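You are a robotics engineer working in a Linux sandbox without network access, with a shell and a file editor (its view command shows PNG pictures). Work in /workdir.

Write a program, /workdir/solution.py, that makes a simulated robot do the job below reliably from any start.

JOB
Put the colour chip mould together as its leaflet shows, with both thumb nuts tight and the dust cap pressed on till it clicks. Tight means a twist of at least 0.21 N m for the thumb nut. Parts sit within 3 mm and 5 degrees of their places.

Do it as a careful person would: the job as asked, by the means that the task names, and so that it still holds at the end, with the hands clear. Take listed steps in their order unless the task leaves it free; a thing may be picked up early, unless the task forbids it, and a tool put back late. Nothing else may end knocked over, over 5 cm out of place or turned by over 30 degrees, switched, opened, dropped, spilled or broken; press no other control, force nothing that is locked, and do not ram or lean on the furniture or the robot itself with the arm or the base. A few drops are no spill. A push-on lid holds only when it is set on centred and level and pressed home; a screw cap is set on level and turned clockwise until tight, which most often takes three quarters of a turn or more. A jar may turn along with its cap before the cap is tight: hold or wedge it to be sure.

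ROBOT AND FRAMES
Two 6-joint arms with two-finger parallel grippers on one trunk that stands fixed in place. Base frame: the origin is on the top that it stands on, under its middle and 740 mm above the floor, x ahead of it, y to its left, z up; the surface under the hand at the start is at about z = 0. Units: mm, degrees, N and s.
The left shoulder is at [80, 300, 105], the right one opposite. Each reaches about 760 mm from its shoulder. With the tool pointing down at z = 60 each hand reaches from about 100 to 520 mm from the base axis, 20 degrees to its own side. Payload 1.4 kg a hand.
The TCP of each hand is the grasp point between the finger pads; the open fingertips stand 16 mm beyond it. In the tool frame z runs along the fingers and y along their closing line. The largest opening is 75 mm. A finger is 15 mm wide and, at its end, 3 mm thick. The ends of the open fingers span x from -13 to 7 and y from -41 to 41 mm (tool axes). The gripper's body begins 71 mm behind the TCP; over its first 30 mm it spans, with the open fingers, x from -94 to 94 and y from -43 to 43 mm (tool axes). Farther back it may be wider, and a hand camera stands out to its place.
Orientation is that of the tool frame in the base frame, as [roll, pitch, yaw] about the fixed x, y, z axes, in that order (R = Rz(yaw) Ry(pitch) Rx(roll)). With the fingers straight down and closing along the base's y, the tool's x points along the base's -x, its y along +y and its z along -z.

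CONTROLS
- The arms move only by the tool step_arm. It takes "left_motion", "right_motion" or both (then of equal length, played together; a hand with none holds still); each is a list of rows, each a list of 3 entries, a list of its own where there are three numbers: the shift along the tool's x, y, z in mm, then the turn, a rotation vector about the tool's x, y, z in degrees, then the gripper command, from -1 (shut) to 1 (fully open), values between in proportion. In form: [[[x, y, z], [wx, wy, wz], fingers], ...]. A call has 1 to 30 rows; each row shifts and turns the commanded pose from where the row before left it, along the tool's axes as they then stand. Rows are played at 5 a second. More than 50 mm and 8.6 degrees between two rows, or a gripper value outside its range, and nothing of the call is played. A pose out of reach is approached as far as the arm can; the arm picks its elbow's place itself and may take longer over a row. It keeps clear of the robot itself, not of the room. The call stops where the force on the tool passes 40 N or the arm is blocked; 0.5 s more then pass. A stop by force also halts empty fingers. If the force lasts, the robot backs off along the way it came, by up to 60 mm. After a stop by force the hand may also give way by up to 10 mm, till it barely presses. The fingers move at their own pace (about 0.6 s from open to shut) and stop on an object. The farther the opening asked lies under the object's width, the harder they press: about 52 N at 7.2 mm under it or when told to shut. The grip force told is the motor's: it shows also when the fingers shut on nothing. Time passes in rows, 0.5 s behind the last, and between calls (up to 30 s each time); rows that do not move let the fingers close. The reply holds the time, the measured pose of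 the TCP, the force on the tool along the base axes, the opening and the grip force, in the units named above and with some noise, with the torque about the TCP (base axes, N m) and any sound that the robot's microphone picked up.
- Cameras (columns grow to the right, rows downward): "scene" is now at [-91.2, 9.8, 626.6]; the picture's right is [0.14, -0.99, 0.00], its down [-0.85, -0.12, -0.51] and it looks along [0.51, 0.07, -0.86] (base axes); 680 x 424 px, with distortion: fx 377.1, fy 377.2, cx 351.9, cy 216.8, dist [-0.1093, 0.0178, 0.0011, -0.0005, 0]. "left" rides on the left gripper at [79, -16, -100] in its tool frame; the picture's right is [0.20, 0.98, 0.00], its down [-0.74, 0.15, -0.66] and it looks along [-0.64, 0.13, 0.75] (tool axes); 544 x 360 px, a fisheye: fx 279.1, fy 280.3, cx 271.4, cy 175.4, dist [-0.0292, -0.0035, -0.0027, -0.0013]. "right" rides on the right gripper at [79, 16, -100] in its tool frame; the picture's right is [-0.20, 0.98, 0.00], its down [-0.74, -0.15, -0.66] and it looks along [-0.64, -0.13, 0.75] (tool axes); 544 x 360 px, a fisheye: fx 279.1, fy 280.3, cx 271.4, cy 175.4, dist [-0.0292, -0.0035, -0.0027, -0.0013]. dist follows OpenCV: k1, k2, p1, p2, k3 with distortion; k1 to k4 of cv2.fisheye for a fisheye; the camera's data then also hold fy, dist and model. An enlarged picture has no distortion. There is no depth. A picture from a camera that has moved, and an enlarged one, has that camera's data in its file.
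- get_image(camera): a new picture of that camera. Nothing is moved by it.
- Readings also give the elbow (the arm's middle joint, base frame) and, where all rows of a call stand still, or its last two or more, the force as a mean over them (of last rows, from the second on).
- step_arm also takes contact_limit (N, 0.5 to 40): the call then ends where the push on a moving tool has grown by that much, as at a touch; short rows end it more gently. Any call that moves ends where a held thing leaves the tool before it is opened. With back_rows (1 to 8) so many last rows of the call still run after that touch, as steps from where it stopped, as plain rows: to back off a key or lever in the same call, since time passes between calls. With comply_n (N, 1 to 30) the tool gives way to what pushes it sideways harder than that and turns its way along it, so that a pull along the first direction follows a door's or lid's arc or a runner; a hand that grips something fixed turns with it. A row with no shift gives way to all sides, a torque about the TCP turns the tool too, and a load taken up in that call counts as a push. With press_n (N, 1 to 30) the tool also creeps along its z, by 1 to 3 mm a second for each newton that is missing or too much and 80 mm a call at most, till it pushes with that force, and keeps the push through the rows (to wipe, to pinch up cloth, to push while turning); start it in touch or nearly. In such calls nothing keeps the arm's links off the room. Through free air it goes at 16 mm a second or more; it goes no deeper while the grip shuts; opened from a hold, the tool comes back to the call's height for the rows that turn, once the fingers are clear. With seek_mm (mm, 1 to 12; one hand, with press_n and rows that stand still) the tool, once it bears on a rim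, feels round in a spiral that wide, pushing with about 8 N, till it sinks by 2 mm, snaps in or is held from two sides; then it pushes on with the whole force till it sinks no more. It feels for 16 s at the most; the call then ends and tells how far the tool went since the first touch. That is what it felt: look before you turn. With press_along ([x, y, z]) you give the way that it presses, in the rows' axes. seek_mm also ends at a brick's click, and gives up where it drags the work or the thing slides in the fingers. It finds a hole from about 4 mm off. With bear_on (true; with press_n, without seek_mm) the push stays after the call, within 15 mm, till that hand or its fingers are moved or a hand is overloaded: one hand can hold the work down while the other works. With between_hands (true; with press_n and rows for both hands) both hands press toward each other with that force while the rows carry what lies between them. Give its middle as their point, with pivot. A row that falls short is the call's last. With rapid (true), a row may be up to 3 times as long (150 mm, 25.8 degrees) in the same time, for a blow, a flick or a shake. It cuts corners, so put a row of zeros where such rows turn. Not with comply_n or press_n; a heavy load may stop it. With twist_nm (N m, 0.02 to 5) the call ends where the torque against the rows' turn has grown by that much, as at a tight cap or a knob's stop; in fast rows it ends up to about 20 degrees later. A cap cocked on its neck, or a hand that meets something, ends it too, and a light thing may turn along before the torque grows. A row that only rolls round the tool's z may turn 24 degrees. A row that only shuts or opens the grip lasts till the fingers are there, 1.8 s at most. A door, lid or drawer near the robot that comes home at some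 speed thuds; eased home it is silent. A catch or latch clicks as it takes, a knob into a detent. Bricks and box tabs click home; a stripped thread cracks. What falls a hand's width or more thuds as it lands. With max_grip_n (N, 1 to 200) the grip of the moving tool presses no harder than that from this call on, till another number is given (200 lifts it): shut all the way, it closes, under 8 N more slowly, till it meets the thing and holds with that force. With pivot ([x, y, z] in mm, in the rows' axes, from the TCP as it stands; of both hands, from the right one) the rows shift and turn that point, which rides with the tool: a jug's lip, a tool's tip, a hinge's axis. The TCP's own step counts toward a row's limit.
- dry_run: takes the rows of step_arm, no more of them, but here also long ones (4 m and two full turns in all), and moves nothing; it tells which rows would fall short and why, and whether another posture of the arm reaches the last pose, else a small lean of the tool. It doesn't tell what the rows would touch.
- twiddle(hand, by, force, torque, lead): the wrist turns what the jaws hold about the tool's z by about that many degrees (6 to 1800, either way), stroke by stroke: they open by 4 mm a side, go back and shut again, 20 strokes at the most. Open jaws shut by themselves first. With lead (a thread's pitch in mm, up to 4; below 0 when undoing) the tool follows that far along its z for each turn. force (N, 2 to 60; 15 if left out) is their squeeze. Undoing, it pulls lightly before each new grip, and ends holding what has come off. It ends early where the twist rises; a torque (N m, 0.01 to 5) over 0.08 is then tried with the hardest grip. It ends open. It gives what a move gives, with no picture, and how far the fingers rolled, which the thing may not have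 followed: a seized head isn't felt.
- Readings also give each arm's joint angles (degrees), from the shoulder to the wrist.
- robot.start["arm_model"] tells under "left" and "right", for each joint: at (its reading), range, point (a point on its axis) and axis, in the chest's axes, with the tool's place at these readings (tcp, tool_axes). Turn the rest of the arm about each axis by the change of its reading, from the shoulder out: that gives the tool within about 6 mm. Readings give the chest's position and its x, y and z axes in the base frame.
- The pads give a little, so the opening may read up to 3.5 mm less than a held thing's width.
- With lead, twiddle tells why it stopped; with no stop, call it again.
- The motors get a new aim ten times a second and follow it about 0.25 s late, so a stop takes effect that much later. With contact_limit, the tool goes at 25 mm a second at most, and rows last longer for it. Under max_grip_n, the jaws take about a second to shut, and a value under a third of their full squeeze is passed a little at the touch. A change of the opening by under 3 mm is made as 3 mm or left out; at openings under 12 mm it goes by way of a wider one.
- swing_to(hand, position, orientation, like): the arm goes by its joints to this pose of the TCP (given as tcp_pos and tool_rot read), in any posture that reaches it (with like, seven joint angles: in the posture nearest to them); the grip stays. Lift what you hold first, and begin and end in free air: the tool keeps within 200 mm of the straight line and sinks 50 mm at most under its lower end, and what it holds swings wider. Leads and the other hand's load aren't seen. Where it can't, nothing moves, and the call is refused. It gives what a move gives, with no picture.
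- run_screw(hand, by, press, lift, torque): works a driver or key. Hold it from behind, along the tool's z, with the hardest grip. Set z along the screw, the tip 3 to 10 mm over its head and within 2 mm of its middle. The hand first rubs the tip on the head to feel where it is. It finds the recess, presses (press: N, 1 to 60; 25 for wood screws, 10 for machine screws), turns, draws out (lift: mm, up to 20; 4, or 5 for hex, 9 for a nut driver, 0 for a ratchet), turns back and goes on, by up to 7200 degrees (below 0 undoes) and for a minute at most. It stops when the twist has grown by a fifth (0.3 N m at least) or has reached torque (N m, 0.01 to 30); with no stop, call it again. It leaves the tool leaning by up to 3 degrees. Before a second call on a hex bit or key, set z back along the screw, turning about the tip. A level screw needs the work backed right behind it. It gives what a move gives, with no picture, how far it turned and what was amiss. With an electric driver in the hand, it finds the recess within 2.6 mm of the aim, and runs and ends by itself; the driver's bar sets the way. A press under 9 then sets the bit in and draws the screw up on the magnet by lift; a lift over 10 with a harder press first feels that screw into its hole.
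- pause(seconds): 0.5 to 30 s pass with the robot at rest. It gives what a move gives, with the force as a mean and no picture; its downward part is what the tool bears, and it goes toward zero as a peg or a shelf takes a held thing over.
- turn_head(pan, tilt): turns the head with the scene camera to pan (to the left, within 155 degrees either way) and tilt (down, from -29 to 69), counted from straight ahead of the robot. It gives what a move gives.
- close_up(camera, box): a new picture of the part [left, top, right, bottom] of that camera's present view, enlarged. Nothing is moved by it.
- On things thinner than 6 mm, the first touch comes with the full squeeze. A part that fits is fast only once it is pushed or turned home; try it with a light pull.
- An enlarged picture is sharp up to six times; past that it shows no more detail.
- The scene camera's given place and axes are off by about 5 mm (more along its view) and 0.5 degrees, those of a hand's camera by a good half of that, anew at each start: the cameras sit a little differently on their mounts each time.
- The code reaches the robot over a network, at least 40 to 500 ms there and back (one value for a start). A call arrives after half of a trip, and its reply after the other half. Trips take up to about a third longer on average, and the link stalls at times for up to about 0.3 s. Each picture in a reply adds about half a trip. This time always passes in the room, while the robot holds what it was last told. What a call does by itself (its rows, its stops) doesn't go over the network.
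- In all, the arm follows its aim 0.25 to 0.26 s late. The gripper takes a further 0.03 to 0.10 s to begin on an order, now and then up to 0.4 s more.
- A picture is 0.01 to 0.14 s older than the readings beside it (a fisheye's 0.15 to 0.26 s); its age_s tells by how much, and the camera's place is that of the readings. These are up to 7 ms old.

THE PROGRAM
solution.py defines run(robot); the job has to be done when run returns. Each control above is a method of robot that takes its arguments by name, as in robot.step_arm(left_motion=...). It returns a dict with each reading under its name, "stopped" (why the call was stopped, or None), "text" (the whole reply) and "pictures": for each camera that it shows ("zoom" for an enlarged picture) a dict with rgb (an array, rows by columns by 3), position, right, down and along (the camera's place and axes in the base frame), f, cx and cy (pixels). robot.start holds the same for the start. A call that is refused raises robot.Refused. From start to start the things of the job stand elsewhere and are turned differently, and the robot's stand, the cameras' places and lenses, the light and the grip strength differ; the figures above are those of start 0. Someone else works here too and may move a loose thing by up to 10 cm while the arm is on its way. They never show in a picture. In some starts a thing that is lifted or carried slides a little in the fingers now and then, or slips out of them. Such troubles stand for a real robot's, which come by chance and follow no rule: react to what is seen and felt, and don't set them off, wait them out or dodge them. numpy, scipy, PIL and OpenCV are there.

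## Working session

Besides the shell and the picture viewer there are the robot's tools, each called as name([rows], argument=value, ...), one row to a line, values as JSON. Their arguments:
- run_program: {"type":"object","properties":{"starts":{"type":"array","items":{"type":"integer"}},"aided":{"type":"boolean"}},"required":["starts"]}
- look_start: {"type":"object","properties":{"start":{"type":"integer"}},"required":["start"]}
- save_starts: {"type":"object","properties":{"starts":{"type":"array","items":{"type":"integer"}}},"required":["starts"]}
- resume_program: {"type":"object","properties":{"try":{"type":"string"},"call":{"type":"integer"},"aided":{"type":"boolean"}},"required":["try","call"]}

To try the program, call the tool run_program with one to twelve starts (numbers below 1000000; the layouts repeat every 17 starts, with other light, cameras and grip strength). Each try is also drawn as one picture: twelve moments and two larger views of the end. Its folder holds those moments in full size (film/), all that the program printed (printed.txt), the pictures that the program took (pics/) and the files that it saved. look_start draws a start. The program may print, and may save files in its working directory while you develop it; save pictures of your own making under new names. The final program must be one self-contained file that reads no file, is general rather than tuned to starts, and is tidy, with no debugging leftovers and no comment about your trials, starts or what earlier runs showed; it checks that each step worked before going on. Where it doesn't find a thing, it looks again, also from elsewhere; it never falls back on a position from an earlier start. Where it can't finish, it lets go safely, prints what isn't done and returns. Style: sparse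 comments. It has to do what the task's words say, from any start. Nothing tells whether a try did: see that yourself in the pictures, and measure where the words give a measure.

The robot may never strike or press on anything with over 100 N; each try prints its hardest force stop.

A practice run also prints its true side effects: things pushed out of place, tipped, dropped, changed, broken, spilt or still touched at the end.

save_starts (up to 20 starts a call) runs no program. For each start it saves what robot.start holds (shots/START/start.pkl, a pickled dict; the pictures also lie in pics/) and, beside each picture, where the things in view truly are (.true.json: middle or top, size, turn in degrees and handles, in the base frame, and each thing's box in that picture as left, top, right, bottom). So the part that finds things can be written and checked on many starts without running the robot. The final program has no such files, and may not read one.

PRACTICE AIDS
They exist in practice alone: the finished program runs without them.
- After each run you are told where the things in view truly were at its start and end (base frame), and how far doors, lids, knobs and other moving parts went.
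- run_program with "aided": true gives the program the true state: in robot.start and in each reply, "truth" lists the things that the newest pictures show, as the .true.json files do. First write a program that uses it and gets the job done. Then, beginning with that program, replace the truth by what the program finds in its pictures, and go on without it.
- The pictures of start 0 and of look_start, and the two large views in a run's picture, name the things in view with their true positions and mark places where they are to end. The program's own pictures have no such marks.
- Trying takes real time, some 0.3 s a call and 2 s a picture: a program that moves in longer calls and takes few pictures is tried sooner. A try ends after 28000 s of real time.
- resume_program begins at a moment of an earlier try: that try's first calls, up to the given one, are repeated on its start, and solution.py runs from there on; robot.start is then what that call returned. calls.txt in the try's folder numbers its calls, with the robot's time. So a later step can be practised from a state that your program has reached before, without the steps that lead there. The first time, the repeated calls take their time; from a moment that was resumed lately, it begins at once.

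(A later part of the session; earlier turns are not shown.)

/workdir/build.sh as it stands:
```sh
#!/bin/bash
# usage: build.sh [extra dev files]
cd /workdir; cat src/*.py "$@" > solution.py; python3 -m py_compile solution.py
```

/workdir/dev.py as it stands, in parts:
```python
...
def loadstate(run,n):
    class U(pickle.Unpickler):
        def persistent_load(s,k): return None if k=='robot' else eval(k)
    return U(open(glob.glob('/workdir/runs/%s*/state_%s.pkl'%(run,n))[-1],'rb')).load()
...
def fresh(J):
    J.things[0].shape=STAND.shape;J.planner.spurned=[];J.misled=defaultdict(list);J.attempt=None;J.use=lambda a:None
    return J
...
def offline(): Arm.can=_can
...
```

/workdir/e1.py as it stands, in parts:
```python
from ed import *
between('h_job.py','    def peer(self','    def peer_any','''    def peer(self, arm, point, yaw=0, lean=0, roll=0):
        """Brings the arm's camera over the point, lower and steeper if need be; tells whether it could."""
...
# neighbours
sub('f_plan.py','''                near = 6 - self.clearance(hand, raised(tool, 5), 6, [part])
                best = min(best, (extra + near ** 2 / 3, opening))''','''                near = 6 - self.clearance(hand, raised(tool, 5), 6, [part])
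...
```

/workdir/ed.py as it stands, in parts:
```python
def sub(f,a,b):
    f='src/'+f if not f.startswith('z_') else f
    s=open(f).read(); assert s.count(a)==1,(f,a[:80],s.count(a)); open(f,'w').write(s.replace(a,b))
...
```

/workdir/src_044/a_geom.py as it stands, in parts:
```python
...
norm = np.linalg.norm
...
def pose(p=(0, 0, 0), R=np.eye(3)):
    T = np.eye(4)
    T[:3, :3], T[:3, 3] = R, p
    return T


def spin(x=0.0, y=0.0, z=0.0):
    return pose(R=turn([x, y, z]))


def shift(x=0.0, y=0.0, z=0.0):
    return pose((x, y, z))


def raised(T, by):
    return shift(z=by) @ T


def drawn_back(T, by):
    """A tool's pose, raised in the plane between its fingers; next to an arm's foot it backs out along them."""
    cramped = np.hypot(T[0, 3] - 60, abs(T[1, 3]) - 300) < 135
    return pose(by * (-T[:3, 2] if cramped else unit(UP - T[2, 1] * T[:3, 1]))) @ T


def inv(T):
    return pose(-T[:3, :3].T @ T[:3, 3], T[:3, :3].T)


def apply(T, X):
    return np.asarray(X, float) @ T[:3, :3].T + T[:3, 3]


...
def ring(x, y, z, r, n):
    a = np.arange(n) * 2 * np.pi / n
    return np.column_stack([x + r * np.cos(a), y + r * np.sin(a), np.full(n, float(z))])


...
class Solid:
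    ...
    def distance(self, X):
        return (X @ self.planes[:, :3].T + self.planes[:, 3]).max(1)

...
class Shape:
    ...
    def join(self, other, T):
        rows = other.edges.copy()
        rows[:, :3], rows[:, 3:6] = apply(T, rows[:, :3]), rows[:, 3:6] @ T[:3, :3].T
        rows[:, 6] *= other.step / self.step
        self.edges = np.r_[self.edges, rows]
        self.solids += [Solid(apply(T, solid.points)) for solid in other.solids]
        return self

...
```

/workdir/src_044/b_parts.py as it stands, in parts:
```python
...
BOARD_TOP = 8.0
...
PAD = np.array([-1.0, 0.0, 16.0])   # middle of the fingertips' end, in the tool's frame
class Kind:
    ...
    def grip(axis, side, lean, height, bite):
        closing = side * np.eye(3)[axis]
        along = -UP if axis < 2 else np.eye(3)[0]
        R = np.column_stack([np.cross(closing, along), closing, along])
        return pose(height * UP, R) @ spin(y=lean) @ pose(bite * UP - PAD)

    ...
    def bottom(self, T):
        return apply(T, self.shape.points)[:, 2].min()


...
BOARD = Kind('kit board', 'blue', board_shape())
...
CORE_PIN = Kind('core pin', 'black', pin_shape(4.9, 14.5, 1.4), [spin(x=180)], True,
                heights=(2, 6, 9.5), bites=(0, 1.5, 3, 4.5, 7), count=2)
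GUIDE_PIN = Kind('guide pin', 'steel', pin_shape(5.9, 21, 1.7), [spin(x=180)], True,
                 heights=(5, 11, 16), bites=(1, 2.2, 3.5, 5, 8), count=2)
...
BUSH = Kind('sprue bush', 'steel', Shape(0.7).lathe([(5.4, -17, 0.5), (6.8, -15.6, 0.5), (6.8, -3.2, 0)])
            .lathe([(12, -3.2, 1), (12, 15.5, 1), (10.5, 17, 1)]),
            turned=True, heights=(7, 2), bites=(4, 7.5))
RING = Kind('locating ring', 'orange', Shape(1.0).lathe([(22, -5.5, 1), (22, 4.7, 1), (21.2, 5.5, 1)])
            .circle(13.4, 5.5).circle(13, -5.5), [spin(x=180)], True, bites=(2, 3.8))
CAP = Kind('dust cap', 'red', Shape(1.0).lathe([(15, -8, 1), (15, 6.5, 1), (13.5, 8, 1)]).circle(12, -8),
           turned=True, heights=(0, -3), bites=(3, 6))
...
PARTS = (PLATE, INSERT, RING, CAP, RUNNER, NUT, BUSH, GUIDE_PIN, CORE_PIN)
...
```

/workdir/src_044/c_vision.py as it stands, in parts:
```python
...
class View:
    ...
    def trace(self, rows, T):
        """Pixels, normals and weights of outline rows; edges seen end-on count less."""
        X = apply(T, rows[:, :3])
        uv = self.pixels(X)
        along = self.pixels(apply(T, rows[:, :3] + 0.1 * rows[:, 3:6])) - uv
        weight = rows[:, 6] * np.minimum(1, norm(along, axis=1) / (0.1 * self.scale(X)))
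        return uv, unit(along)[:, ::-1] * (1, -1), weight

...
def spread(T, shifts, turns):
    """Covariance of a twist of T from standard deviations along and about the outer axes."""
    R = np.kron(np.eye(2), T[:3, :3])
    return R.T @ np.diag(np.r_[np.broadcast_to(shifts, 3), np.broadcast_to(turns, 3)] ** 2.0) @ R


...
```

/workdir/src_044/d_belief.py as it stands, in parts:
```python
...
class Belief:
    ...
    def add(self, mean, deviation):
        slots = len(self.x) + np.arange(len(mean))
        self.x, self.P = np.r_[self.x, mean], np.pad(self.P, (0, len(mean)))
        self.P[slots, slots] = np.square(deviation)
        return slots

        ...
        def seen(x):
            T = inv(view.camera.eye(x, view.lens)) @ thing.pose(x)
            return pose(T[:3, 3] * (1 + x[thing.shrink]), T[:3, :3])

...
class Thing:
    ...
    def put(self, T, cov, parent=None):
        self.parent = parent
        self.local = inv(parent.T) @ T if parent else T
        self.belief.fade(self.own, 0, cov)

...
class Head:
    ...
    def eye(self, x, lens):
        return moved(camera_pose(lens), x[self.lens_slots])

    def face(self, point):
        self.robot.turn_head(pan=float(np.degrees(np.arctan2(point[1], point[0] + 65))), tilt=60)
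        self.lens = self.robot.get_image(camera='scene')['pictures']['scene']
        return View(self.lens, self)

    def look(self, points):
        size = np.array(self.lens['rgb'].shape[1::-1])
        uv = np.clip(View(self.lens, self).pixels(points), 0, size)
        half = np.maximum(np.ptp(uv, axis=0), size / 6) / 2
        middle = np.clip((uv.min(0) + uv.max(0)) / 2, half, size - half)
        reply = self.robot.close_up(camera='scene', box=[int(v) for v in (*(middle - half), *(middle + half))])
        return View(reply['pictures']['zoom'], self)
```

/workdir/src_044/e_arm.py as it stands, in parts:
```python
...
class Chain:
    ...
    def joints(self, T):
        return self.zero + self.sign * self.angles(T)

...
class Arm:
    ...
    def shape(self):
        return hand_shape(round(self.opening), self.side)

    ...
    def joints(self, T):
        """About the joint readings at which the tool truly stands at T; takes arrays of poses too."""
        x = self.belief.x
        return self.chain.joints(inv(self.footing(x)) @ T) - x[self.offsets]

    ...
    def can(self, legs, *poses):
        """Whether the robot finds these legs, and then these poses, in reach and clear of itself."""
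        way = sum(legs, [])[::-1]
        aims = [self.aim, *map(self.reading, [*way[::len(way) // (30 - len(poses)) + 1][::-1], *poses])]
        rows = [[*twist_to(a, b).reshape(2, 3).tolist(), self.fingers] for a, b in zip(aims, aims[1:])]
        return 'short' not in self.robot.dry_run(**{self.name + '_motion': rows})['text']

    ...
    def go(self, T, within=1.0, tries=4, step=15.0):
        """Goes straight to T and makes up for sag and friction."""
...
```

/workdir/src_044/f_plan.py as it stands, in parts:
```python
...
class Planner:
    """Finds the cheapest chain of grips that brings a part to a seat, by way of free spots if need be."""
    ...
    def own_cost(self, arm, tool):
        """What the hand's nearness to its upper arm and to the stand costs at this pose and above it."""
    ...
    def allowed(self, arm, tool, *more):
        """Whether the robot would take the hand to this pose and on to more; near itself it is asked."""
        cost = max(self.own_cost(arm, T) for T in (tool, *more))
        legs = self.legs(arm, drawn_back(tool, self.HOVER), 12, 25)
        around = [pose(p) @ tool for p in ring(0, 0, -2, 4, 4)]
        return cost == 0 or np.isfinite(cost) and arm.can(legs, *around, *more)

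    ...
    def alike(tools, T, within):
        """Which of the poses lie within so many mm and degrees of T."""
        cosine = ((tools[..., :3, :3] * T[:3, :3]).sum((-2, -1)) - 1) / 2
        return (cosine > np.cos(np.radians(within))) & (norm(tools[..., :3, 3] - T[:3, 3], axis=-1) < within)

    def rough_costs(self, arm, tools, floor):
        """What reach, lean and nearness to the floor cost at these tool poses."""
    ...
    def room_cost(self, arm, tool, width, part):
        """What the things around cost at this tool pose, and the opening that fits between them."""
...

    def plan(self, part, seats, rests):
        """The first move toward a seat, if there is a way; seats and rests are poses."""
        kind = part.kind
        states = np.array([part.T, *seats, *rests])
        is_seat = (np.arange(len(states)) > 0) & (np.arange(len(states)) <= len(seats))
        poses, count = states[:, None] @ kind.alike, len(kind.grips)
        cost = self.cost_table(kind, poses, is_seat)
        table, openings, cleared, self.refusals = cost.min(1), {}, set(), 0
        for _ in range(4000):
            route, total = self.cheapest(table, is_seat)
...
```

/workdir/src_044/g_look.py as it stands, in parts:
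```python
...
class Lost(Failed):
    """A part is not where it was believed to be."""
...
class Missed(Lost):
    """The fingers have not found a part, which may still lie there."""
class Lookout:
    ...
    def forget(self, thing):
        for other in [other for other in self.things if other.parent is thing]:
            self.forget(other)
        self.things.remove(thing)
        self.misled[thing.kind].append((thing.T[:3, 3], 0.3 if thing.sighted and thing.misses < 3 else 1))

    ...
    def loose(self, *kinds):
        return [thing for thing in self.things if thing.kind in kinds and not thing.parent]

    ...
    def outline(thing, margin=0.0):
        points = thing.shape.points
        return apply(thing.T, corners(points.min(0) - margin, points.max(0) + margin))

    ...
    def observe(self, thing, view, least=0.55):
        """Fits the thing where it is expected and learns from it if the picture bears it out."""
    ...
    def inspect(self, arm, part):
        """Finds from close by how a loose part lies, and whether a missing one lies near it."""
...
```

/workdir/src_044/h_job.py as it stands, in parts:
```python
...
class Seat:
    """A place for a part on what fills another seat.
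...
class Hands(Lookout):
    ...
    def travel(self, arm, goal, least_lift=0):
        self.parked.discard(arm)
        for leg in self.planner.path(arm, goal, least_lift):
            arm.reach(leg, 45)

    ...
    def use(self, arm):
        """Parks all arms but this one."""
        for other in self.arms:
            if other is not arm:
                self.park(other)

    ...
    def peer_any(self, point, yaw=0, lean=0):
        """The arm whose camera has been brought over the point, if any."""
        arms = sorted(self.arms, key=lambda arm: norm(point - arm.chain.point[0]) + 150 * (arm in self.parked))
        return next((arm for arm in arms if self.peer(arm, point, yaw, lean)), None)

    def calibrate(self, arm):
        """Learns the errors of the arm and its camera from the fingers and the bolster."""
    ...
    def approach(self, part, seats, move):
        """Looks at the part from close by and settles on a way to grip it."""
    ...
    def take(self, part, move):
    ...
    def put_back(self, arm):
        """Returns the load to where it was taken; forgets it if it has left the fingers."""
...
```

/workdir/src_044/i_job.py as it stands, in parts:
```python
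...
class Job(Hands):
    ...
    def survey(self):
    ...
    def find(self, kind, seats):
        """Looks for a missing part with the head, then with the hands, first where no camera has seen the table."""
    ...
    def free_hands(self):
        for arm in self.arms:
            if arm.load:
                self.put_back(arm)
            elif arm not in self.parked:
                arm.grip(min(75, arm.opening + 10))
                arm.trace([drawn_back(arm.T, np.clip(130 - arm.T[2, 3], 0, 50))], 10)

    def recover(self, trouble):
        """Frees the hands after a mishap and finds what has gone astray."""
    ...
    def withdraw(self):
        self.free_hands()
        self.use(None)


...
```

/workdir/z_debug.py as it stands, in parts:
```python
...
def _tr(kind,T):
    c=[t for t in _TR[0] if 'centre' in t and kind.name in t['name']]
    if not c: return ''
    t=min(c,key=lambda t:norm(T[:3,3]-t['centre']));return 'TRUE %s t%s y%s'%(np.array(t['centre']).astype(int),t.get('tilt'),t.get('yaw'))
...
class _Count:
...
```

run_program(starts=[258], aided=true)

```text
start 258: the program ran to its end; ended at 98 s after 612 calls; force stops 0; side effects: none; picture: runs/048_start258/film.png
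truly, at the start (base frame, mm): mould bolster middle [146.0, 131.0, 40.0], turned -87.0 degrees; cavity insert middle [256.0, 157.0, 21.0], turned 105.0 degrees; guide pin middle [447.0, 168.0, 29.0], turned 105.0 degrees; core pin middle [448.0, 246.0, 23.0], turned -121.0 degrees; cavity insert middle [154.0, 288.0, 19.0], turned -31.0 degrees; guide pin middle [451.0, 139.0, 29.0], turned -62.0 degrees; core pin middle [486.0, -138.0, 12.0], turned -46.0 degrees; runner block middle [335.0, 312.0, 21.0], turned -177.0 degrees; top plate middle [390.0, -5.0, 23.0], turned -90.0 degrees; sprue bush middle [384.0, -264.0, 25.0], turned -136.0 degrees; locating ring middle [321.0, -260.0, 14.0], turned -174.0 degrees; dust cap middle [157.0, -280.0, 13.0], turned 10.0 degrees; thumb nut middle [461.0, -230.0, 17.0], turned 57.0 degrees; thumb nut middle [231.0, -268.0, 17.0], turned -32.0 degrees; orange t-shirt middle [353.0, 464.0, 32.0], its own corners (two of the hem, then the upper outer ends) [[393.0, 417.0, 2.0], [353.0, 481.0, 1.0], [372.0, 575.0, 7.0], [422.0, 495.0, 13.0]], the middle of its top edge [374.0, 584.0, 4.0], 19% lying open; folded orange t-shirt middle [281.0, -428.0, 31.0], turned -89.0 degrees
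truly, at the end (base frame, mm): mould bolster middle [146.0, 131.0, 40.0], turned -87.0 degrees; cavity insert middle [256.0, 157.0, 21.0], turned 105.0 degrees; guide pin middle [447.0, 168.0, 29.0], turned 105.0 degrees; core pin middle [448.0, 246.0, 23.0], turned -121.0 degrees; cavity insert middle [154.0, 288.0, 19.0], turned -31.0 degrees; guide pin middle [451.0, 139.0, 29.0], turned -62.0 degrees; core pin middle [486.0, -138.0, 12.0], turned -46.0 degrees; runner block middle [335.0, 312.0, 21.0], turned -177.0 degrees; top plate middle [390.0, -5.0, 23.0], turned -90.0 degrees; sprue bush middle [384.0, -264.0, 25.0], turned -136.0 degrees; locating ring middle [321.0, -260.0, 14.0], turned -174.0 degrees; dust cap middle [157.0, -280.0, 13.0], turned 10.0 degrees; thumb nut middle [461.0, -230.0, 17.0], turned 57.0 degrees; thumb nut middle [231.0, -268.0, 17.0], turned -32.0 degrees; orange t-shirt middle [353.0, 464.0, 32.0], its own corners (two of the hem, then the upper outer ends) [[393.0, 417.0, 2.0], [353.0, 481.0, 1.0], [372.0, 575.0, 7.0], [422.0, 495.0, 13.0]], the middle of its top edge [374.0, 584.0, 4.0], 19% lying open; folded orange t-shirt middle [281.0, -428.0, 31.0], turned -89.0 degrees
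75 1 52 [30, 29, 31, 30, 28, 27, 31, 31, 29, 31, 29, 31, 31, 31, 31, 29, 30, 31, 29, 31, 25, 28, 31, 28, 29, 30, 31, 30, 31, 31, 31, 22, 31, 24, 30, 31, 29, 26, 30, 28]
75 -1 52 [30, 29, 31, 30, 28, 27, 31, 31, 29, 31, 29, 31, 31, 31, 31, 29, 30, 31, 29, 31, 25, 28, 31, 28, 29, 30, 31, 30, 31, 31, 31, 22, 31, 24, 30, 31, 29, 26, 30, 28]
0 -1 124 [31, 31, 31, 31, 31, 31, 31, 31, 31, 31, 31, 31, 31, 31, 31, 31, 31, 31, 31, 31, 28, 31, 31, 31, 31, 31, 31, 31, 31, 31, 31, 25, 31, 27, 31, 30, 31, 29, 31, 31]
0 1 124 [31, 31, 31, 31, 31, 31, 31, 31, 31, 31, 31, 31, 31, 31, 31, 31, 31, 31, 31, 31, 28, 31, 31, 31, 31, 31, 31, 31, 31, 31, 31, 25, 31, 27, 31, 30, 31, 29, 31, 31]
```

```bash
cd /workdir && cat > z_exp.py <<'EOF'


def run(robot):
    np.set_printoptions(suppress=True,linewidth=200,precision=2)
    J=Job(robot);arm=J.arms[1]
    J.board=J.add(BOARD,shift(315,15),0,0)
    J.use(None)
    for kind,z,openings in ((CAP,8,(56,42,35)),(CORE_PIN,14.5,(35,15)),(RING,5.5,(56,49))):
      for opening in openings:
        arm.grip(opening)
        for spot in ((114,-353),(115,-385),(125,-370),(120,-320),(60,-425),(70,-180)):
            P=J.add(kind,shift(*spot,z),1,1)
            tools=(P.T@kind.alike[:,None]@kind.grips).reshape(-1,4,4)
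            tools=tools[(tools[:,2,2]<-0.3)&(np.abs(tools[:,2,1])<.14)]
            c=J.planner.rough_costs(arm,tools,0)
            L=sorted([(J.planner.own_cost(arm,tools[i]),i) for i in np.flatnonzero(np.isfinite(c))]);seen=[];ok=[]
            for own,i in L:
                T=tools[i]
                if np.isfinite(own) and len(seen)<24 and not any(J.planner.alike(T,S,9) for S in seen):
                    seen.append(T)
                    legs=J.planner.legs(arm,drawn_back(T,45),12,25)
                    ok.append(2 if arm.can(legs,*[pose(p)@T for p in ring(0,0,-2,4,4)]) else int(arm.can(legs,T)))
            print(kind.name,opening,spot,''.join(map(str,ok)))
            J.things.remove(P)
EOF
./build.sh z_exp.py
```

```text
(no output)
```

run_program(starts=[258], aided=true)

```text
start 258: the program ran to its end; ended at 272 s after 1729 calls; force stops 0; side effects: none; picture: runs/049_start258/film.png
truly, at the start (base frame, mm): mould bolster middle [146.0, 131.0, 40.0], turned -87.0 degrees; cavity insert middle [256.0, 157.0, 21.0], turned 105.0 degrees; guide pin middle [447.0, 168.0, 29.0], turned 105.0 degrees; core pin middle [448.0, 246.0, 23.0], turned -121.0 degrees; cavity insert middle [154.0, 288.0, 19.0], turned -31.0 degrees; guide pin middle [451.0, 139.0, 29.0], turned -62.0 degrees; core pin middle [486.0, -138.0, 12.0], turned -46.0 degrees; runner block middle [335.0, 312.0, 21.0], turned -177.0 degrees; top plate middle [390.0, -5.0, 23.0], turned -90.0 degrees; sprue bush middle [384.0, -264.0, 25.0], turned -136.0 degrees; locating ring middle [321.0, -260.0, 14.0], turned -174.0 degrees; dust cap middle [157.0, -280.0, 13.0], turned 10.0 degrees; thumb nut middle [461.0, -230.0, 17.0], turned 57.0 degrees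; thumb nut middle [231.0, -268.0, 17.0], turned -32.0 degrees; orange t-shirt middle [353.0, 464.0, 32.0], its own corners (two of the hem, then the upper outer ends) [[393.0, 417.0, 2.0], [353.0, 481.0, 1.0], [372.0, 575.0, 7.0], [422.0, 495.0, 13.0]], the middle of its top edge [374.0, 584.0, 4.0], 19% lying open; folded orange t-shirt middle [281.0, -428.0, 31.0], turned -89.0 degrees
truly, at the end (base frame, mm): mould bolster middle [146.0, 131.0, 40.0], turned -87.0 degrees; cavity insert middle [256.0, 157.0, 21.0], turned 105.0 degrees; guide pin middle [447.0, 168.0, 29.0], turned 105.0 degrees; core pin middle [448.0, 246.0, 23.0], turned -121.0 degrees; cavity insert middle [154.0, 288.0, 19.0], turned -31.0 degrees; guide pin middle [451.0, 139.0, 29.0], turned -62.0 degrees; core pin middle [486.0, -138.0, 12.0], turned -46.0 degrees; runner block middle [335.0, 312.0, 21.0], turned -177.0 degrees; top plate middle [390.0, -5.0, 23.0], turned -90.0 degrees; sprue bush middle [384.0, -264.0, 25.0], turned -136.0 degrees; locating ring middle [321.0, -260.0, 14.0], turned -174.0 degrees; dust cap middle [157.0, -280.0, 13.0], turned 10.0 degrees; thumb nut middle [461.0, -230.0, 17.0], turned 57.0 degrees; thumb nut middle [231.0, -268.0, 17.0], turned -32.0 degrees; orange t-shirt middle [353.0, 464.0, 32.0], its own corners (two of the hem, then the upper outer ends) [[393.0, 417.0, 2.0], [353.0, 481.0, 1.0], [372.0, 575.0, 7.0], [422.0, 495.0, 13.0]], the middle of its top edge [374.0, 584.0, 4.0], 19% lying open; folded orange t-shirt middle [281.0, -428.0, 31.0], turned -89.0 degrees
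dust cap 56 (114, -353) 000000000000000000000
dust cap 56 (115, -385) 000002200000020202000000
dust cap 56 (125, -370) 000000200002020000020000
dust cap 56 (120, -320) 00000000000
dust cap 56 (60, -425) 220000000200000220000200
dust cap 56 (70, -180) 022000000000020000000000
dust cap 42 (114, -353) 000000000000000000000
dust cap 42 (115, -385) 000002200000120202000000
dust cap 42 (125, -370) 000000202012020000020000
dust cap 42 (120, -320) 00000000000
dust cap 42 (60, -425) 220000000200000220000200
dust cap 42 (70, -180) 012000000000020000000000
dust cap 35 (114, -353) 000000000000000000000
dust cap 35 (115, -385) 000002200000120212100000
dust cap 35 (125, -370) 000000202012020000020000
dust cap 35 (120, -320) 00000000000
dust cap 35 (60, -425) 220000000200000220000200
dust cap 35 (70, -180) 022000000000020000000000
core pin 35 (114, -353) 000000000000000000000000
core pin 35 (115, -385) 000000000000002020200000
core pin 35 (125, -370) 000000000000010022222202
core pin 35 (120, -320) 000000000200002000000200
core pin 35 (60, -425) 000000000000202000200002
core pin 35 (70, -180) 000000000000000202000200
core pin 15 (114, -353) 000000000010000001020000
core pin 15 (115, -385) 000001101020002022221010
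core pin 15 (125, -370) 010022111000020122222222
core pin 15 (120, -320) 002100200220002000000200
core pin 15 (60, -425) 111120111100212010200022
core pin 15 (70, -180) 000000001000000202000202
locating ring 56 (114, -353) 000000000000000000000
locating ring 56 (115, -385) 000000220000020220000000
locating ring 56 (125, -370) 000000200002200200000000
locating ring 56 (120, -320) 000000000000
locating ring 56 (60, -425) 220020000200000002002000
locating ring 56 (70, -180) 202000000000002000000000
locating ring 49 (114, -353) 000000000000000000000
locating ring 49 (115, -385) 000000220000020220000000
locating ring 49 (125, -370) 000000200022200200000000
locating ring 49 (120, -320) 000000000000
locating ring 49 (60, -425) 220020000200000002002000
locating ring 49 (70, -180) 202000000000002000000000
```

```bash
cd /workdir && sed -n '1,200p' src/a_geom.py | grep -v '^$' | sed -n '1,125p'; cat ed.py
```

```text
"""Assembles the colour chip mould with two arms, guided by edge models of its parts.
Poses are 4 x 4 matrices in mm; angles are degrees. A twist is (shift, turn) in a pose's own axes.
"""
from collections import Counter, defaultdict
from functools import lru_cache
from itertools import product
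import cv2
import numpy as np
from scipy.spatial import ConvexHull
from scipy.spatial.transform import Rotation
norm = np.linalg.norm
UP = np.array([0.0, 0.0, 1.0])
class Failed(Exception):
    """A step did not work."""
# ---------------------------------------------------------------- geometry
def turn(vector):
    return cv2.Rodrigues(np.radians(np.asarray(vector, float)))[0]
def turn_of(R):
    return Rotation.from_matrix(R).as_rotvec(degrees=True)
def pose(p=(0, 0, 0), R=np.eye(3)):
    T = np.eye(4)
    T[:3, :3], T[:3, 3] = R, p
    return T
def spin(x=0.0, y=0.0, z=0.0):
    return pose(R=turn([x, y, z]))
def shift(x=0.0, y=0.0, z=0.0):
    return pose((x, y, z))
def raised(T, by):
    return shift(z=by) @ T
def drawn_back(T, by):
    """A tool's pose, raised in the plane between its fingers; next to an arm's foot it backs out along them."""
    cramped = np.hypot(T[0, 3] - 60, abs(T[1, 3]) - 300) < 135
    return pose(by * (-T[:3, 2] if cramped else unit(UP - T[2, 1] * T[:3, 1]))) @ T
def inv(T):
    return pose(-T[:3, :3].T @ T[:3, 3], T[:3, :3].T)
def apply(T, X):
    return np.asarray(X, float) @ T[:3, :3].T + T[:3, 3]
def moved(T, twist):
    return T @ pose(twist[:3], turn(twist[3:]))
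def twist_to(A, B):
    D = inv(A) @ B
    return np.r_[D[:3, 3], turn_of(D[:3, :3])]
def unit(v):
    return v / (norm(v, axis=-1, keepdims=True) + 1e-12)
def angle(a, b):
    return np.degrees(np.arctan2(norm(np.cross(a, b)), np.dot(a, b)))
def swing(a, b):
    """The shortest turn that takes direction a to direction b."""
    return turn(unit(np.cross(a, b)) * angle(a, b))
def corners(low, high):
    return np.array([[x, y, z] for x in (low[0], high[0]) for y in (low[1], high[1])
                     for z in (low[2], high[2])], float)
def ring(x, y, z, r, n):
    a = np.arange(n) * 2 * np.pi / n
    return np.column_stack([x + r * np.cos(a), y + r * np.sin(a), np.full(n, float(z))])
def block(low, high):
    return Solid(corners(low, high))
class Solid:
    """A convex body."""
    def __init__(self, points):
        hull = ConvexHull(points)
        self.points = hull.points[hull.vertices]
        self.planes = np.unique(hull.equations.round(4), axis=0)
        self.middle = (self.points.min(0) + self.points.max(0)) / 2
        self.radius = norm(self.points - self.middle, axis=1).max()
        pairs = {(min(a, b), max(a, b)) for face in hull.simplices for a, b in zip(face, np.roll(face, 1))}
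        skin = np.vstack([np.linspace(hull.points[a], hull.points[b], 12) for a, b in pairs])
        cells = np.round(skin / max(3.0, self.radius / 8))
        self.skin = np.vstack([self.points, skin[np.unique(cells, axis=0, return_index=True)[1]]])
    def distance(self, X):
        return (X @ self.planes[:, :3].T + self.planes[:, 3]).max(1)
    def hides(self, eye, X, grow):
        """Which of the points X lie behind this body, seen from eye."""
        gap = self.planes[:, :3] @ eye + self.planes[:, 3] - grow
        rate = (X - eye) @ self.planes[:, :3].T + 1e-9
        at = -gap / rate
        enter = np.where(rate < 0, at, 0).max(1)
        return (enter > 0) & (enter < np.where(rate < 0, 1, at).min(1, initial=1))
class Shape:
    """The edges that a thing shows and the convex bodies that it is made of."""
    def __init__(self, step=1.0, solids=()):
        self.step = step
        self.edges = np.zeros((0, 7))
        self.walls = []
        self.solids = list(solids)
    def path(self, points, weight=1.0):
        points = np.asarray(points, float)
            n = max(1, round(norm(b - a) / self.step))
            X = a + np.outer((np.arange(n) + 0.5) / n, b - a)
            self.edges = np.r_[self.edges, np.c_[X, np.tile(np.r_[unit(b - a), weight], (n, 1))]]
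        return self
    def frame(self, x, y, z, weight=1.0, at=(0, 0)):
        return self.path(np.add([(x, y, z), (-x, y, z), (-x, -y, z), (x, -y, z), (x, y, z)], (*at, 0)), weight)
    def circle(self, r, z, x=0.0, y=0.0, weight=1.0):
        n = max(20, round(2 * np.pi * r / self.step))
        X = ring(x, y, z, r, n)
        self.edges = np.r_[self.edges, np.c_[X, np.cross(UP, X - (x, y, z)) / r, np.full(n, weight)]]
        return self
    def box(self, x, y, low, high, foot=1.0, at=(0, 0)):
        points = corners((-x, -y, low), (x, y, high)) + (*at, 0)
        self.solids.append(Solid(points))
        for post in points.reshape(4, 2, 3):
            self.path(post, foot)
        return self.frame(x, y, high, 1.0, at).frame(x, y, low, foot, at)
    def lathe(self, profile, x=0.0, y=0.0):
        """A convex turned body; profile lists (radius, height, weight of that rim)."""
        self.solids.append(Solid(np.vstack([ring(x, y, z, r, 24) for r, z, _ in profile])))
        for r, z, weight in profile:
            if weight:
                self.circle(r, z, x, y, weight)
        for (r, z, _), (r2, z2, _) in zip(profile, profile[1:]):
            if r == r2:
                self.walls.append((x, y, r, z, z2))
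        return self
    def join(self, other, T):
        rows = other.edges.copy()
        rows[:, :3], rows[:, 3:6] = apply(T, rows[:, :3]), rows[:, 3:6] @ T[:3, :3].T
        rows[:, 6] *= other.step / self.step
        self.edges = np.r_[self.edges, rows]
        self.solids += [Solid(apply(T, solid.points)) for solid in other.solids]
        return self
    def outline(self, eye):
        """Rows of point, direction and weight for the edges that are seen from eye."""
        rows = [self.edges]
def sub(f,a,b):
    f='src/'+f if not f.startswith('z_') else f
    s=open(f).read(); assert s.count(a)==1,(f,a[:80],s.count(a)); open(f,'w').write(s.replace(a,b))
def between(f,a,b,new):
    f='src/'+f if not f.startswith('z_') else f
    s=open(f).read(); assert s.count(a)==1,(f,a,s.count(a)); i=s.index(a); j=s.index(b,i+1) if b else len(s); open(f,'w').write(s[:i]+new+s[j:])
```

```bash
cd /workdir && grep -n "def put" -A14 src/d_belief.py | head -40 && python3 - <<'EOF'
from ed import *
sub('h_job.py','''                    return move
        raise Lost(part)
''','''                    return move
        if not move and part.sighted and part.kind.bottom(part.T) < BOARD_TOP + 4 and self.bring_out(part, seats):
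            raise Missed(part)
        raise Lost(part)

    def bring_out(self, part, seats):
        """Drags a part that no grip fits to a place where one does; tells whether it could."""
        start = part.T
        for way in self.ways_out(part)[:5]:
            part.put(pose(way) @ start, 0)
            fits = self.plan(part, seats)
            part.put(start, spread(start, (4, 4, 1), 2))
            if fits and self.drag(part, way):
                return True
        return False

    def drag(self, part, way):
        """Shifts a part with the shut fingertips bearing lightly on its top; tells whether a hand got there."""
        start, heights = part.T, apply(part.T, part.shape.points)[:, 2]
        tip = *start[:2, 3], max(heights.max() - 8, heights.min() + 3)
        for arm, tool in self.planner.touches(part, tip, way)[:30]:
            self.use(arm)
            opening = arm.opening
            arm.grip(0)   # the robot lets shut fingers come nearer to itself
            if allowed := self.planner.allowed(arm, tool, pose(way) @ tool):
                self.travel(arm, drawn_back(tool, Planner.HOVER))
                self.observe(part, arm.look(self.outline(part, 10)))
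                tool = shift(*(part.T - start)[:2, 3]) @ tool
                arm.go(raised(tool, 14), 1.5)
                arm.trace([tool, pose(way) @ tool, raised(pose(way) @ tool, 20)], 4)
                part.put(pose(way) @ part.T, spread(start, (6, 6, 1), 5))
                self.use(None)
            arm.grip(opening)
            if allowed:
                return True
        return False
''')
sub('f_plan.py','''    def plan(self, part, seats, rests):
''','''    def touches(self, part, tip, way):
        """Arms and tool poses, the best first, for shut fingertips that go along a way from a point on the part."""
        tools = np.array([pose(tip) @ spin(z=heading) @ spin(y=180 - lean) @ spin(z=roll) @ pose(-PAD)
                          for heading, lean, roll in product(range(0, 360, 20), (10, 25, 40), range(0, 360, 30))])
        options = []
        for arm in self.arms:
            costs = self.rough_costs(arm, tools, 0) + self.rough_costs(arm, pose(way) @ tools, 0)
            options += [(costs[i] + sum(self.room_cost(arm, T, 0, part)[0] for T in (tools[i], pose(way) @ tools[i])),
                         arm, tools[i]) for i in np.flatnonzero(np.isfinite(costs))]
        return [(arm, tool) for cost, arm, tool in sorted(options, key=lambda option: option[0]) if np.isfinite(cost)]

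    def plan(self, part, seats, rests):
''')
s=open('src/g_look.py').read().rstrip('\n')+'''

    def ways_out(self, part):
        """Short free shifts of a part along the table, first those that end farthest from everything."""
        low = part.kind.bottom(part.T) + 2
        ways = np.r_[ring(0, 0, 0, 30, 12), ring(0, 0, 0, 55, 12)]
        points = np.linspace(0.3 * ways, ways, 5).reshape(-1, 3) + (*part.T[:2, 3], low)
        free = np.min([solid.distance(apply(inv(thing.T), points)) for thing in self.things if thing is not part
                       for solid in thing.shape.solids if apply(thing.T, solid.points)[:, 2].max() > low], 0).reshape(5, -1)
        return [ways[i] for i in np.argsort(-free[-1]) if free[:, i].min() > part.kind.half[0]]
'''
open('src/g_look.py','w').write(s)
EOF
cat > t36.py <<'EOF'
from dev import *
import time
run='044_start241'
ns=sorted(int(re.findall(r'state_(\d+)',f)[0]) for f in glob.glob(f'runs/{run}/state_*'))
J=fresh(loadstate(run,ns[-2]));offline()
J.things=[t for t in J.things if t.kind is not CAP]
for a in J.arms: J.belief.x[a.lens_slots]=0
for spot in ((114,-353),(120,-320),(75,-30),(120,310)):
    P=J.add(CAP,shift(*spot,8),1,1)
    ways=J.ways_out(P);print(spot,[w[:2].round().tolist() for w in ways[:5]])
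    if ways:
        t=time.time();o=J.planner.touches(P,(*spot,8),ways[0]);print(len(o),time.time()-t)
        for arm,T in o[:3]: print('  ',arm.name,T[:3,2],T[:3,0],arm.joints(T).round())
    J.things.remove(P)
EOF
python3 t36.py
```

```text
87:    def put(self, T, cov, parent=None):
88-        self.parent = parent
89-        self.local = inv(parent.T) @ T if parent else T
90-        self.belief.fade(self.own, 0, cov)
91-
92-    def loosen(self, shifts, turns):
93-        self.belief.fade(self.own, 1, spread(self.T, shifts, turns))
94-
95-    def pose(self, x):
96-        T = moved(self.local, x[self.own])
97-        return self.parent.pose(x) @ T if self.parent else T
98-
99-    @property
100-    def T(self):
101-        return self.pose(self.belief.x)
(114, -353) [[28.0, -48.0], [26.0, -15.0], [30.0, 0.0], [15.0, -26.0], [26.0, 15.0]]
60 1.3617384433746338
   right [-0.21  0.37 -0.91] [0.04 0.93 0.37] [-60.  -3. 141.  66.  90.  30.]
   right [ 0.07  0.42 -0.91] [0.16 0.89 0.42] [-79.  -6. 145.  65.  81.  20.]
   right [ 0.11  0.63 -0.77] [0.13 0.75 0.64] [-82.  13. 138.  68.  79.  14.]
(120, -320) [[15.0, -26.0], [28.0, -48.0], [15.0, 26.0], [26.0, -15.0], [0.0, 55.0]]
29 1.1283833980560303
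   right [ 0.11  0.63 -0.77] [0.13 0.75 0.64] [-79.   7. 146.  66.  76.  17.]
   right [-0.07  0.42 -0.91] [-0.16  0.89  0.42] [-59.  -9. 147.  65.  81.  19.]
   right [-0.11  0.63 -0.77] [-0.13  0.75  0.64] [-63.  10. 142.  67.  79.  13.]
(75, -30) [[28.0, -48.0], [-0.0, -55.0], [26.0, -15.0], [30.0, 0.0], [15.0, -26.0]]
235 2.0886223316192627
   left [-0.16  0.06 -0.98] [-0.97 -0.18  0.15] [ 75.  22. 104.  60.  82.  85.]
   left [-0.13  0.11 -0.98] [-0.93 -0.35  0.09] [ 77.  22. 103.  63.  84.  96.]
   right [-0.16  0.06 -0.98] [-0.76 -0.65  0.09] [ 75.  10. 118.  50.  80.  35.]
(120, 310) [[15.0, 26.0], [15.0, -26.0], [28.0, 48.0], [0.0, 30.0], [0.0, 55.0]]
56 1.1021826267242432
   left [-0.64  0.   -0.77] [-0.38 -0.87  0.32] [-14.  10. 138.  72.  99.  49.]
   left [-0.6   0.22 -0.77] [-0.66 -0.68  0.32] [  0.   9. 138.  71. 103.  45.]
   left [-0.6  -0.22 -0.77] [-0.66  0.68  0.32] [ -6.  10. 138.  72.  81. -49.]
```

```bash
cd /workdir && cat > z_exp.py <<'EOF'


def run(robot):
    robot=_Count(robot);J=Job(robot)
    J.survey()
    for arm in J.arms: J.calibrate(arm)
    def true(p):
        J.use(None);a=J.peer_any(p.T[:3,3]);a and a.look(J.outline(p,60))
        return _tr(p.kind,p.T)
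    def forced(p,way):
        J.inspect(J.peer_any(p.T[:3,3]),p);a=_tr(p.kind,p.T)
        way=way(p);ok=J.drag(p,way)
        print(p.kind.name,a,'way',way.round(),ok,true(p))
    cap=J.loose(CAP)[0]
    if norm(cap.T[:2,3]-(60,-300))<130:
        forced(cap,lambda p:np.array([140,-335,0])-p.T[:3,3]*(1,1,0))
        forced(cap,lambda p:np.array([110,-353,0])-p.T[:3,3]*(1,1,0))
        J.forget(cap);seats=[Seat(CAP,J.base,shift(z=60),6)]
        for i in range(6):
            try:
                if not J.loose(CAP): J.find(CAP,[])
                cap=J.loose(CAP)[0]
                move=J.approach(cap,seats,J.plan(cap,seats));J.take(cap,move);print('TAKEN',cap.T[:3,3]);J.put_back(move.arm);break
            except Failed as t:
                print('trouble',t,true(cap));J.recover(t)
    else:
        for p in J.loose(*PARTS[1:]):
            try:
                if p.kind.bottom(p.T)<12 and J.ways_out(p) and (p.kind not in (CORE_PIN,GUIDE_PIN,BUSH) or abs(p.T[2,2])<.5): forced(p,lambda p:J.ways_out(p)[0])
            except Exception as t: print(p.kind.name,'trouble',repr(t));J.free_hands()
    J.withdraw()
EOF
./build.sh z_debug.py z_exp.py
```

```text
(no output)
```

run_program(starts=[258,256,241], aided=true)

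```text
start 258: the program crashed; ended at 208 s after 118 calls; force stops 0; side effects: none; picture: runs/050_start258/film.png
truly, at the start (base frame, mm): mould bolster middle [146.0, 131.0, 40.0], turned -87.0 degrees; cavity insert middle [256.0, 157.0, 21.0], turned 105.0 degrees; guide pin middle [447.0, 168.0, 29.0], turned 105.0 degrees; core pin middle [448.0, 246.0, 23.0], turned -121.0 degrees; cavity insert middle [154.0, 288.0, 19.0], turned -31.0 degrees; guide pin middle [451.0, 139.0, 29.0], turned -62.0 degrees; core pin middle [486.0, -138.0, 12.0], turned -46.0 degrees; runner block middle [335.0, 312.0, 21.0], turned -177.0 degrees; top plate middle [390.0, -5.0, 23.0], turned -90.0 degrees; sprue bush middle [384.0, -264.0, 25.0], turned -136.0 degrees; locating ring middle [321.0, -260.0, 14.0], turned -174.0 degrees; dust cap middle [157.0, -280.0, 13.0], turned 10.0 degrees; thumb nut middle [461.0, -230.0, 17.0], turned 57.0 degrees; thumb nut middle [231.0, -268.0, 17.0], turned -32.0 degrees; orange t-shirt middle [353.0, 464.0, 32.0], its own corners (two of the hem, then the upper outer ends) [[393.0, 417.0, 2.0], [353.0, 481.0, 1.0], [372.0, 575.0, 7.0], [422.0, 495.0, 13.0]], the middle of its top edge [374.0, 584.0, 4.0], 19% lying open; folded orange t-shirt middle [281.0, -428.0, 31.0], turned -89.0 degrees
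truly, at the end (base frame, mm): mould bolster middle [146.0, 131.0, 40.0], turned -87.0 degrees; cavity insert middle [256.0, 157.0, 21.0], turned 105.0 degrees; guide pin middle [447.0, 168.0, 29.0], turned 105.0 degrees; core pin middle [448.0, 246.0, 23.0], turned -121.0 degrees; cavity insert middle [154.0, 288.0, 19.0], turned -31.0 degrees; guide pin middle [451.0, 139.0, 29.0], turned -62.0 degrees; core pin middle [486.0, -138.0, 12.0], turned -46.0 degrees; runner block middle [335.0, 312.0, 21.0], turned -177.0 degrees; top plate middle [390.0, -5.0, 23.0], turned -90.0 degrees; sprue bush middle [384.0, -264.0, 25.0], turned -136.0 degrees; dust cap middle [156.0, -281.0, 13.0], turned 12.0 degrees; thumb nut middle [461.0, -230.0, 17.0], turned 57.0 degrees; folded orange t-shirt middle [281.0, -428.0, 31.0], turned -89.0 degrees; folded orange t-shirt middle [279.0, -436.0, 10.0], turned -91.0 degrees; blue kit board middle [315.0, 15.0, 12.0], turned -90.0 degrees
dust cap TRUE [ 157 -280   13] t24 y10.0 way [-22. -55.   0.] True TRUE [ 156 -281   13] t22 y12.0
Traceback (most recent call last):
  File "solution.py", line 2422, in run
    forced(cap,lambda p:np.array([110,-353,0])-p.T[:3,3]*(1,1,0))
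    ~~~~~~^^^^^^^^^^^^^^^^^^^^^^^^^^^^^^^^^^^^^^^^^^^^^^^^^^^^^^^
  File "solution.py", line 2416, in forced
    J.inspect(J.peer_any(p.T[:3,3]),p);a=_tr(p.kind,p.T)
    ~~~~~~~~~^^^^^^^^^^^^^^^^^^^^^^^^^
  File "solution.py", line 1349, in inspect
    raise Lost(part)
<run_path>.Lost: the dust cap is not where it was

start 256: the program ran to its end; ended at 452 s after 254 calls; force stops 0; side effects: none; picture: runs/050_start256/film.png
truly, at the start (base frame, mm): mould bolster middle [245.0, -35.0, 42.0], turned -90.0 degrees; cavity insert middle [107.0, 52.0, 13.0], turned 94.0 degrees; guide pin middle [413.0, 312.0, 7.0], turned 1.0 degrees; core pin middle [446.0, 185.0, 23.0], turned 66.0 degrees; cavity insert middle [322.0, 119.0, 21.0], turned 153.0 degrees; guide pin middle [456.0, 151.0, 29.0], turned 101.0 degrees; core pin middle [483.0, 234.0, 5.0], turned 90.0 degrees; runner block middle [189.0, 270.0, 21.0], turned -165.0 degrees; top plate middle [390.0, -55.0, 23.0], turned -90.0 degrees; sprue bush middle [444.0, 112.0, 25.0], turned -137.0 degrees; locating ring middle [171.0, -207.0, 14.0], turned 16.0 degrees; dust cap middle [166.0, -146.0, 16.0], turned 124.0 degrees; thumb nut middle [247.0, -267.0, 17.0], turned 45.0 degrees; thumb nut middle [338.0, -249.0, 17.0], turned -87.0 degrees; orange t-shirt middle [353.0, 414.0, 32.0], its own corners (two of the hem, then the upper outer ends) [[393.0, 367.0, 2.0], [353.0, 431.0, 1.0], [372.0, 525.0, 7.0], [422.0, 445.0, 13.0]], the middle of its top edge [374.0, 534.0, 4.0], 18% lying open; folded orange t-shirt middle [281.0, -478.0, 31.0], turned -89.0 degrees
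truly, at the end (base frame, mm): mould bolster middle [245.0, -35.0, 42.0], turned -90.0 degrees; cavity insert middle [91.0, 80.0, 13.0], turned 76.0 degrees; guide pin middle [418.0, 311.0, 6.0], turned -3.0 degrees; core pin middle [446.0, 185.0, 23.0], turned 66.0 degrees; cavity insert middle [321.0, 119.0, 21.0], turned 152.0 degrees; guide pin middle [456.0, 151.0, 29.0], turned 101.0 degrees; core pin middle [492.0, 243.0, 5.0], turned 72.0 degrees; runner block middle [189.0, 270.0, 21.0], turned -165.0 degrees; top plate middle [390.0, -55.0, 23.0], turned -90.0 degrees; sprue bush middle [444.0, 112.0, 25.0], turned -137.0 degrees; locating ring middle [162.0, -221.0, 13.0], turned 14.0 degrees; dust cap middle [161.0, -145.0, 15.0], turned 121.0 degrees; thumb nut middle [246.0, -268.0, 17.0], turned 52.0 degrees; thumb nut middle [335.0, -257.0, 20.0], turned -71.0 degrees; orange t-shirt middle [353.0, 414.0, 32.0], its own corners (two of the hem, then the upper outer ends) [[393.0, 367.0, 2.0], [353.0, 431.0, 1.0], [372.0, 525.0, 7.0], [422.0, 445.0, 13.0]], the middle of its top edge [374.0, 534.0, 4.0], 18% lying open; folded orange t-shirt middle [281.0, -478.0, 31.0], turned -89.0 degrees
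cavity insert TRUE [322 119  21] t0 y153.0 way [-27.  48.   0.] True TRUE [321 119  21] t0 y152.0
cavity insert TRUE [107  52  13] t0 y94.0 way [-27.  48.   0.] True TRUE [91 80 13] t0 y76.0
locating ring TRUE [ 171 -207   14] t0 y16.0 way [-15. -26.   0.] True TRUE [ 162 -221   13] t22 y14.0
dust cap TRUE [ 166 -146   16] t0 y124.0 way [-48.  27.   0.] True TRUE [ 161 -145   15] t34 y121.0
thumb nut TRUE [ 338 -249   17] t0 y-87.0 way [ 28. -48.   0.] True TRUE [ 335 -257   20] t45 y-71.0
thumb nut TRUE [ 247 -267   17] t0 y45.0 way [ 15. -26.   0.] True TRUE [ 246 -268   17] t0 y52.0
guide pin TRUE [413 312   7] t87 y1.0 way [30.  0.  0.] True TRUE [418 311   6] t90 y-3.0
core pin TRUE [483 234   5] t90 y90.0 way [48. 27.  0.] True TRUE [492 243   5] t90 y72.0

start 241: the program crashed; ended at 219 s after 123 calls; force stops 0; side effects: none; picture: runs/050_start241/film.png
truly, at the start (base frame, mm): mould bolster middle [146.0, 131.0, 40.0], turned -87.0 degrees; cavity insert middle [256.0, 157.0, 21.0], turned 105.0 degrees; guide pin middle [447.0, 168.0, 29.0], turned 105.0 degrees; core pin middle [448.0, 246.0, 23.0], turned -121.0 degrees; cavity insert middle [154.0, 288.0, 19.0], turned -31.0 degrees; guide pin middle [451.0, 139.0, 29.0], turned -62.0 degrees; core pin middle [486.0, -138.0, 12.0], turned -46.0 degrees; runner block middle [335.0, 312.0, 21.0], turned -177.0 degrees; top plate middle [390.0, -5.0, 23.0], turned -90.0 degrees; sprue bush middle [384.0, -264.0, 25.0], turned -136.0 degrees; locating ring middle [321.0, -260.0, 14.0], turned -174.0 degrees; dust cap middle [157.0, -280.0, 13.0], turned 10.0 degrees; thumb nut middle [461.0, -230.0, 17.0], turned 57.0 degrees; thumb nut middle [231.0, -268.0, 17.0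], turned -32.0 degrees; orange t-shirt middle [353.0, 464.0, 32.0], its own corners (two of the hem, then the upper outer ends) [[393.0, 417.0, 2.0], [353.0, 481.0, 1.0], [372.0, 575.0, 7.0], [422.0, 495.0, 13.0]], the middle of its top edge [374.0, 584.0, 4.0], 19% lying open; folded orange t-shirt middle [281.0, -428.0, 31.0], turned -89.0 degrees
truly, at the end (base frame, mm): mould bolster middle [146.0, 131.0, 40.0], turned -87.0 degrees; cavity insert middle [256.0, 157.0, 21.0], turned 105.0 degrees; guide pin middle [447.0, 168.0, 29.0], turned 105.0 degrees; core pin middle [448.0, 246.0, 23.0], turned -121.0 degrees; cavity insert middle [154.0, 288.0, 19.0], turned -31.0 degrees; guide pin middle [451.0, 139.0, 29.0], turned -62.0 degrees; core pin middle [486.0, -138.0, 12.0], turned -46.0 degrees; runner block middle [335.0, 312.0, 21.0], turned -177.0 degrees; top plate middle [390.0, -5.0, 23.0], turned -90.0 degrees; sprue bush middle [384.0, -264.0, 25.0], turned -136.0 degrees; dust cap middle [156.0, -281.0, 13.0], turned 12.0 degrees; thumb nut middle [461.0, -230.0, 17.0], turned 57.0 degrees; folded orange t-shirt middle [281.0, -428.0, 31.0], turned -89.0 degrees; folded orange t-shirt middle [279.0, -436.0, 10.0], turned -91.0 degrees; blue kit board middle [315.0, 15.0, 12.0], turned -90.0 degrees
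dust cap TRUE [ 157 -280   13] t24 y10.0 way [-16. -53.   0.] True TRUE [ 156 -281   13] t22 y12.0
Traceback (most recent call last):
  File "solution.py", line 2422, in run
    forced(cap,lambda p:np.array([110,-353,0])-p.T[:3,3]*(1,1,0))
    ~~~~~~^^^^^^^^^^^^^^^^^^^^^^^^^^^^^^^^^^^^^^^^^^^^^^^^^^^^^^^
  File "solution.py", line 2416, in forced
    J.inspect(J.peer_any(p.T[:3,3]),p);a=_tr(p.kind,p.T)
    ~~~~~~~~~^^^^^^^^^^^^^^^^^^^^^^^^^
  File "solution.py", line 1349, in inspect
    raise Lost(part)
<run_path>.Lost: the dust cap is not where it was
```

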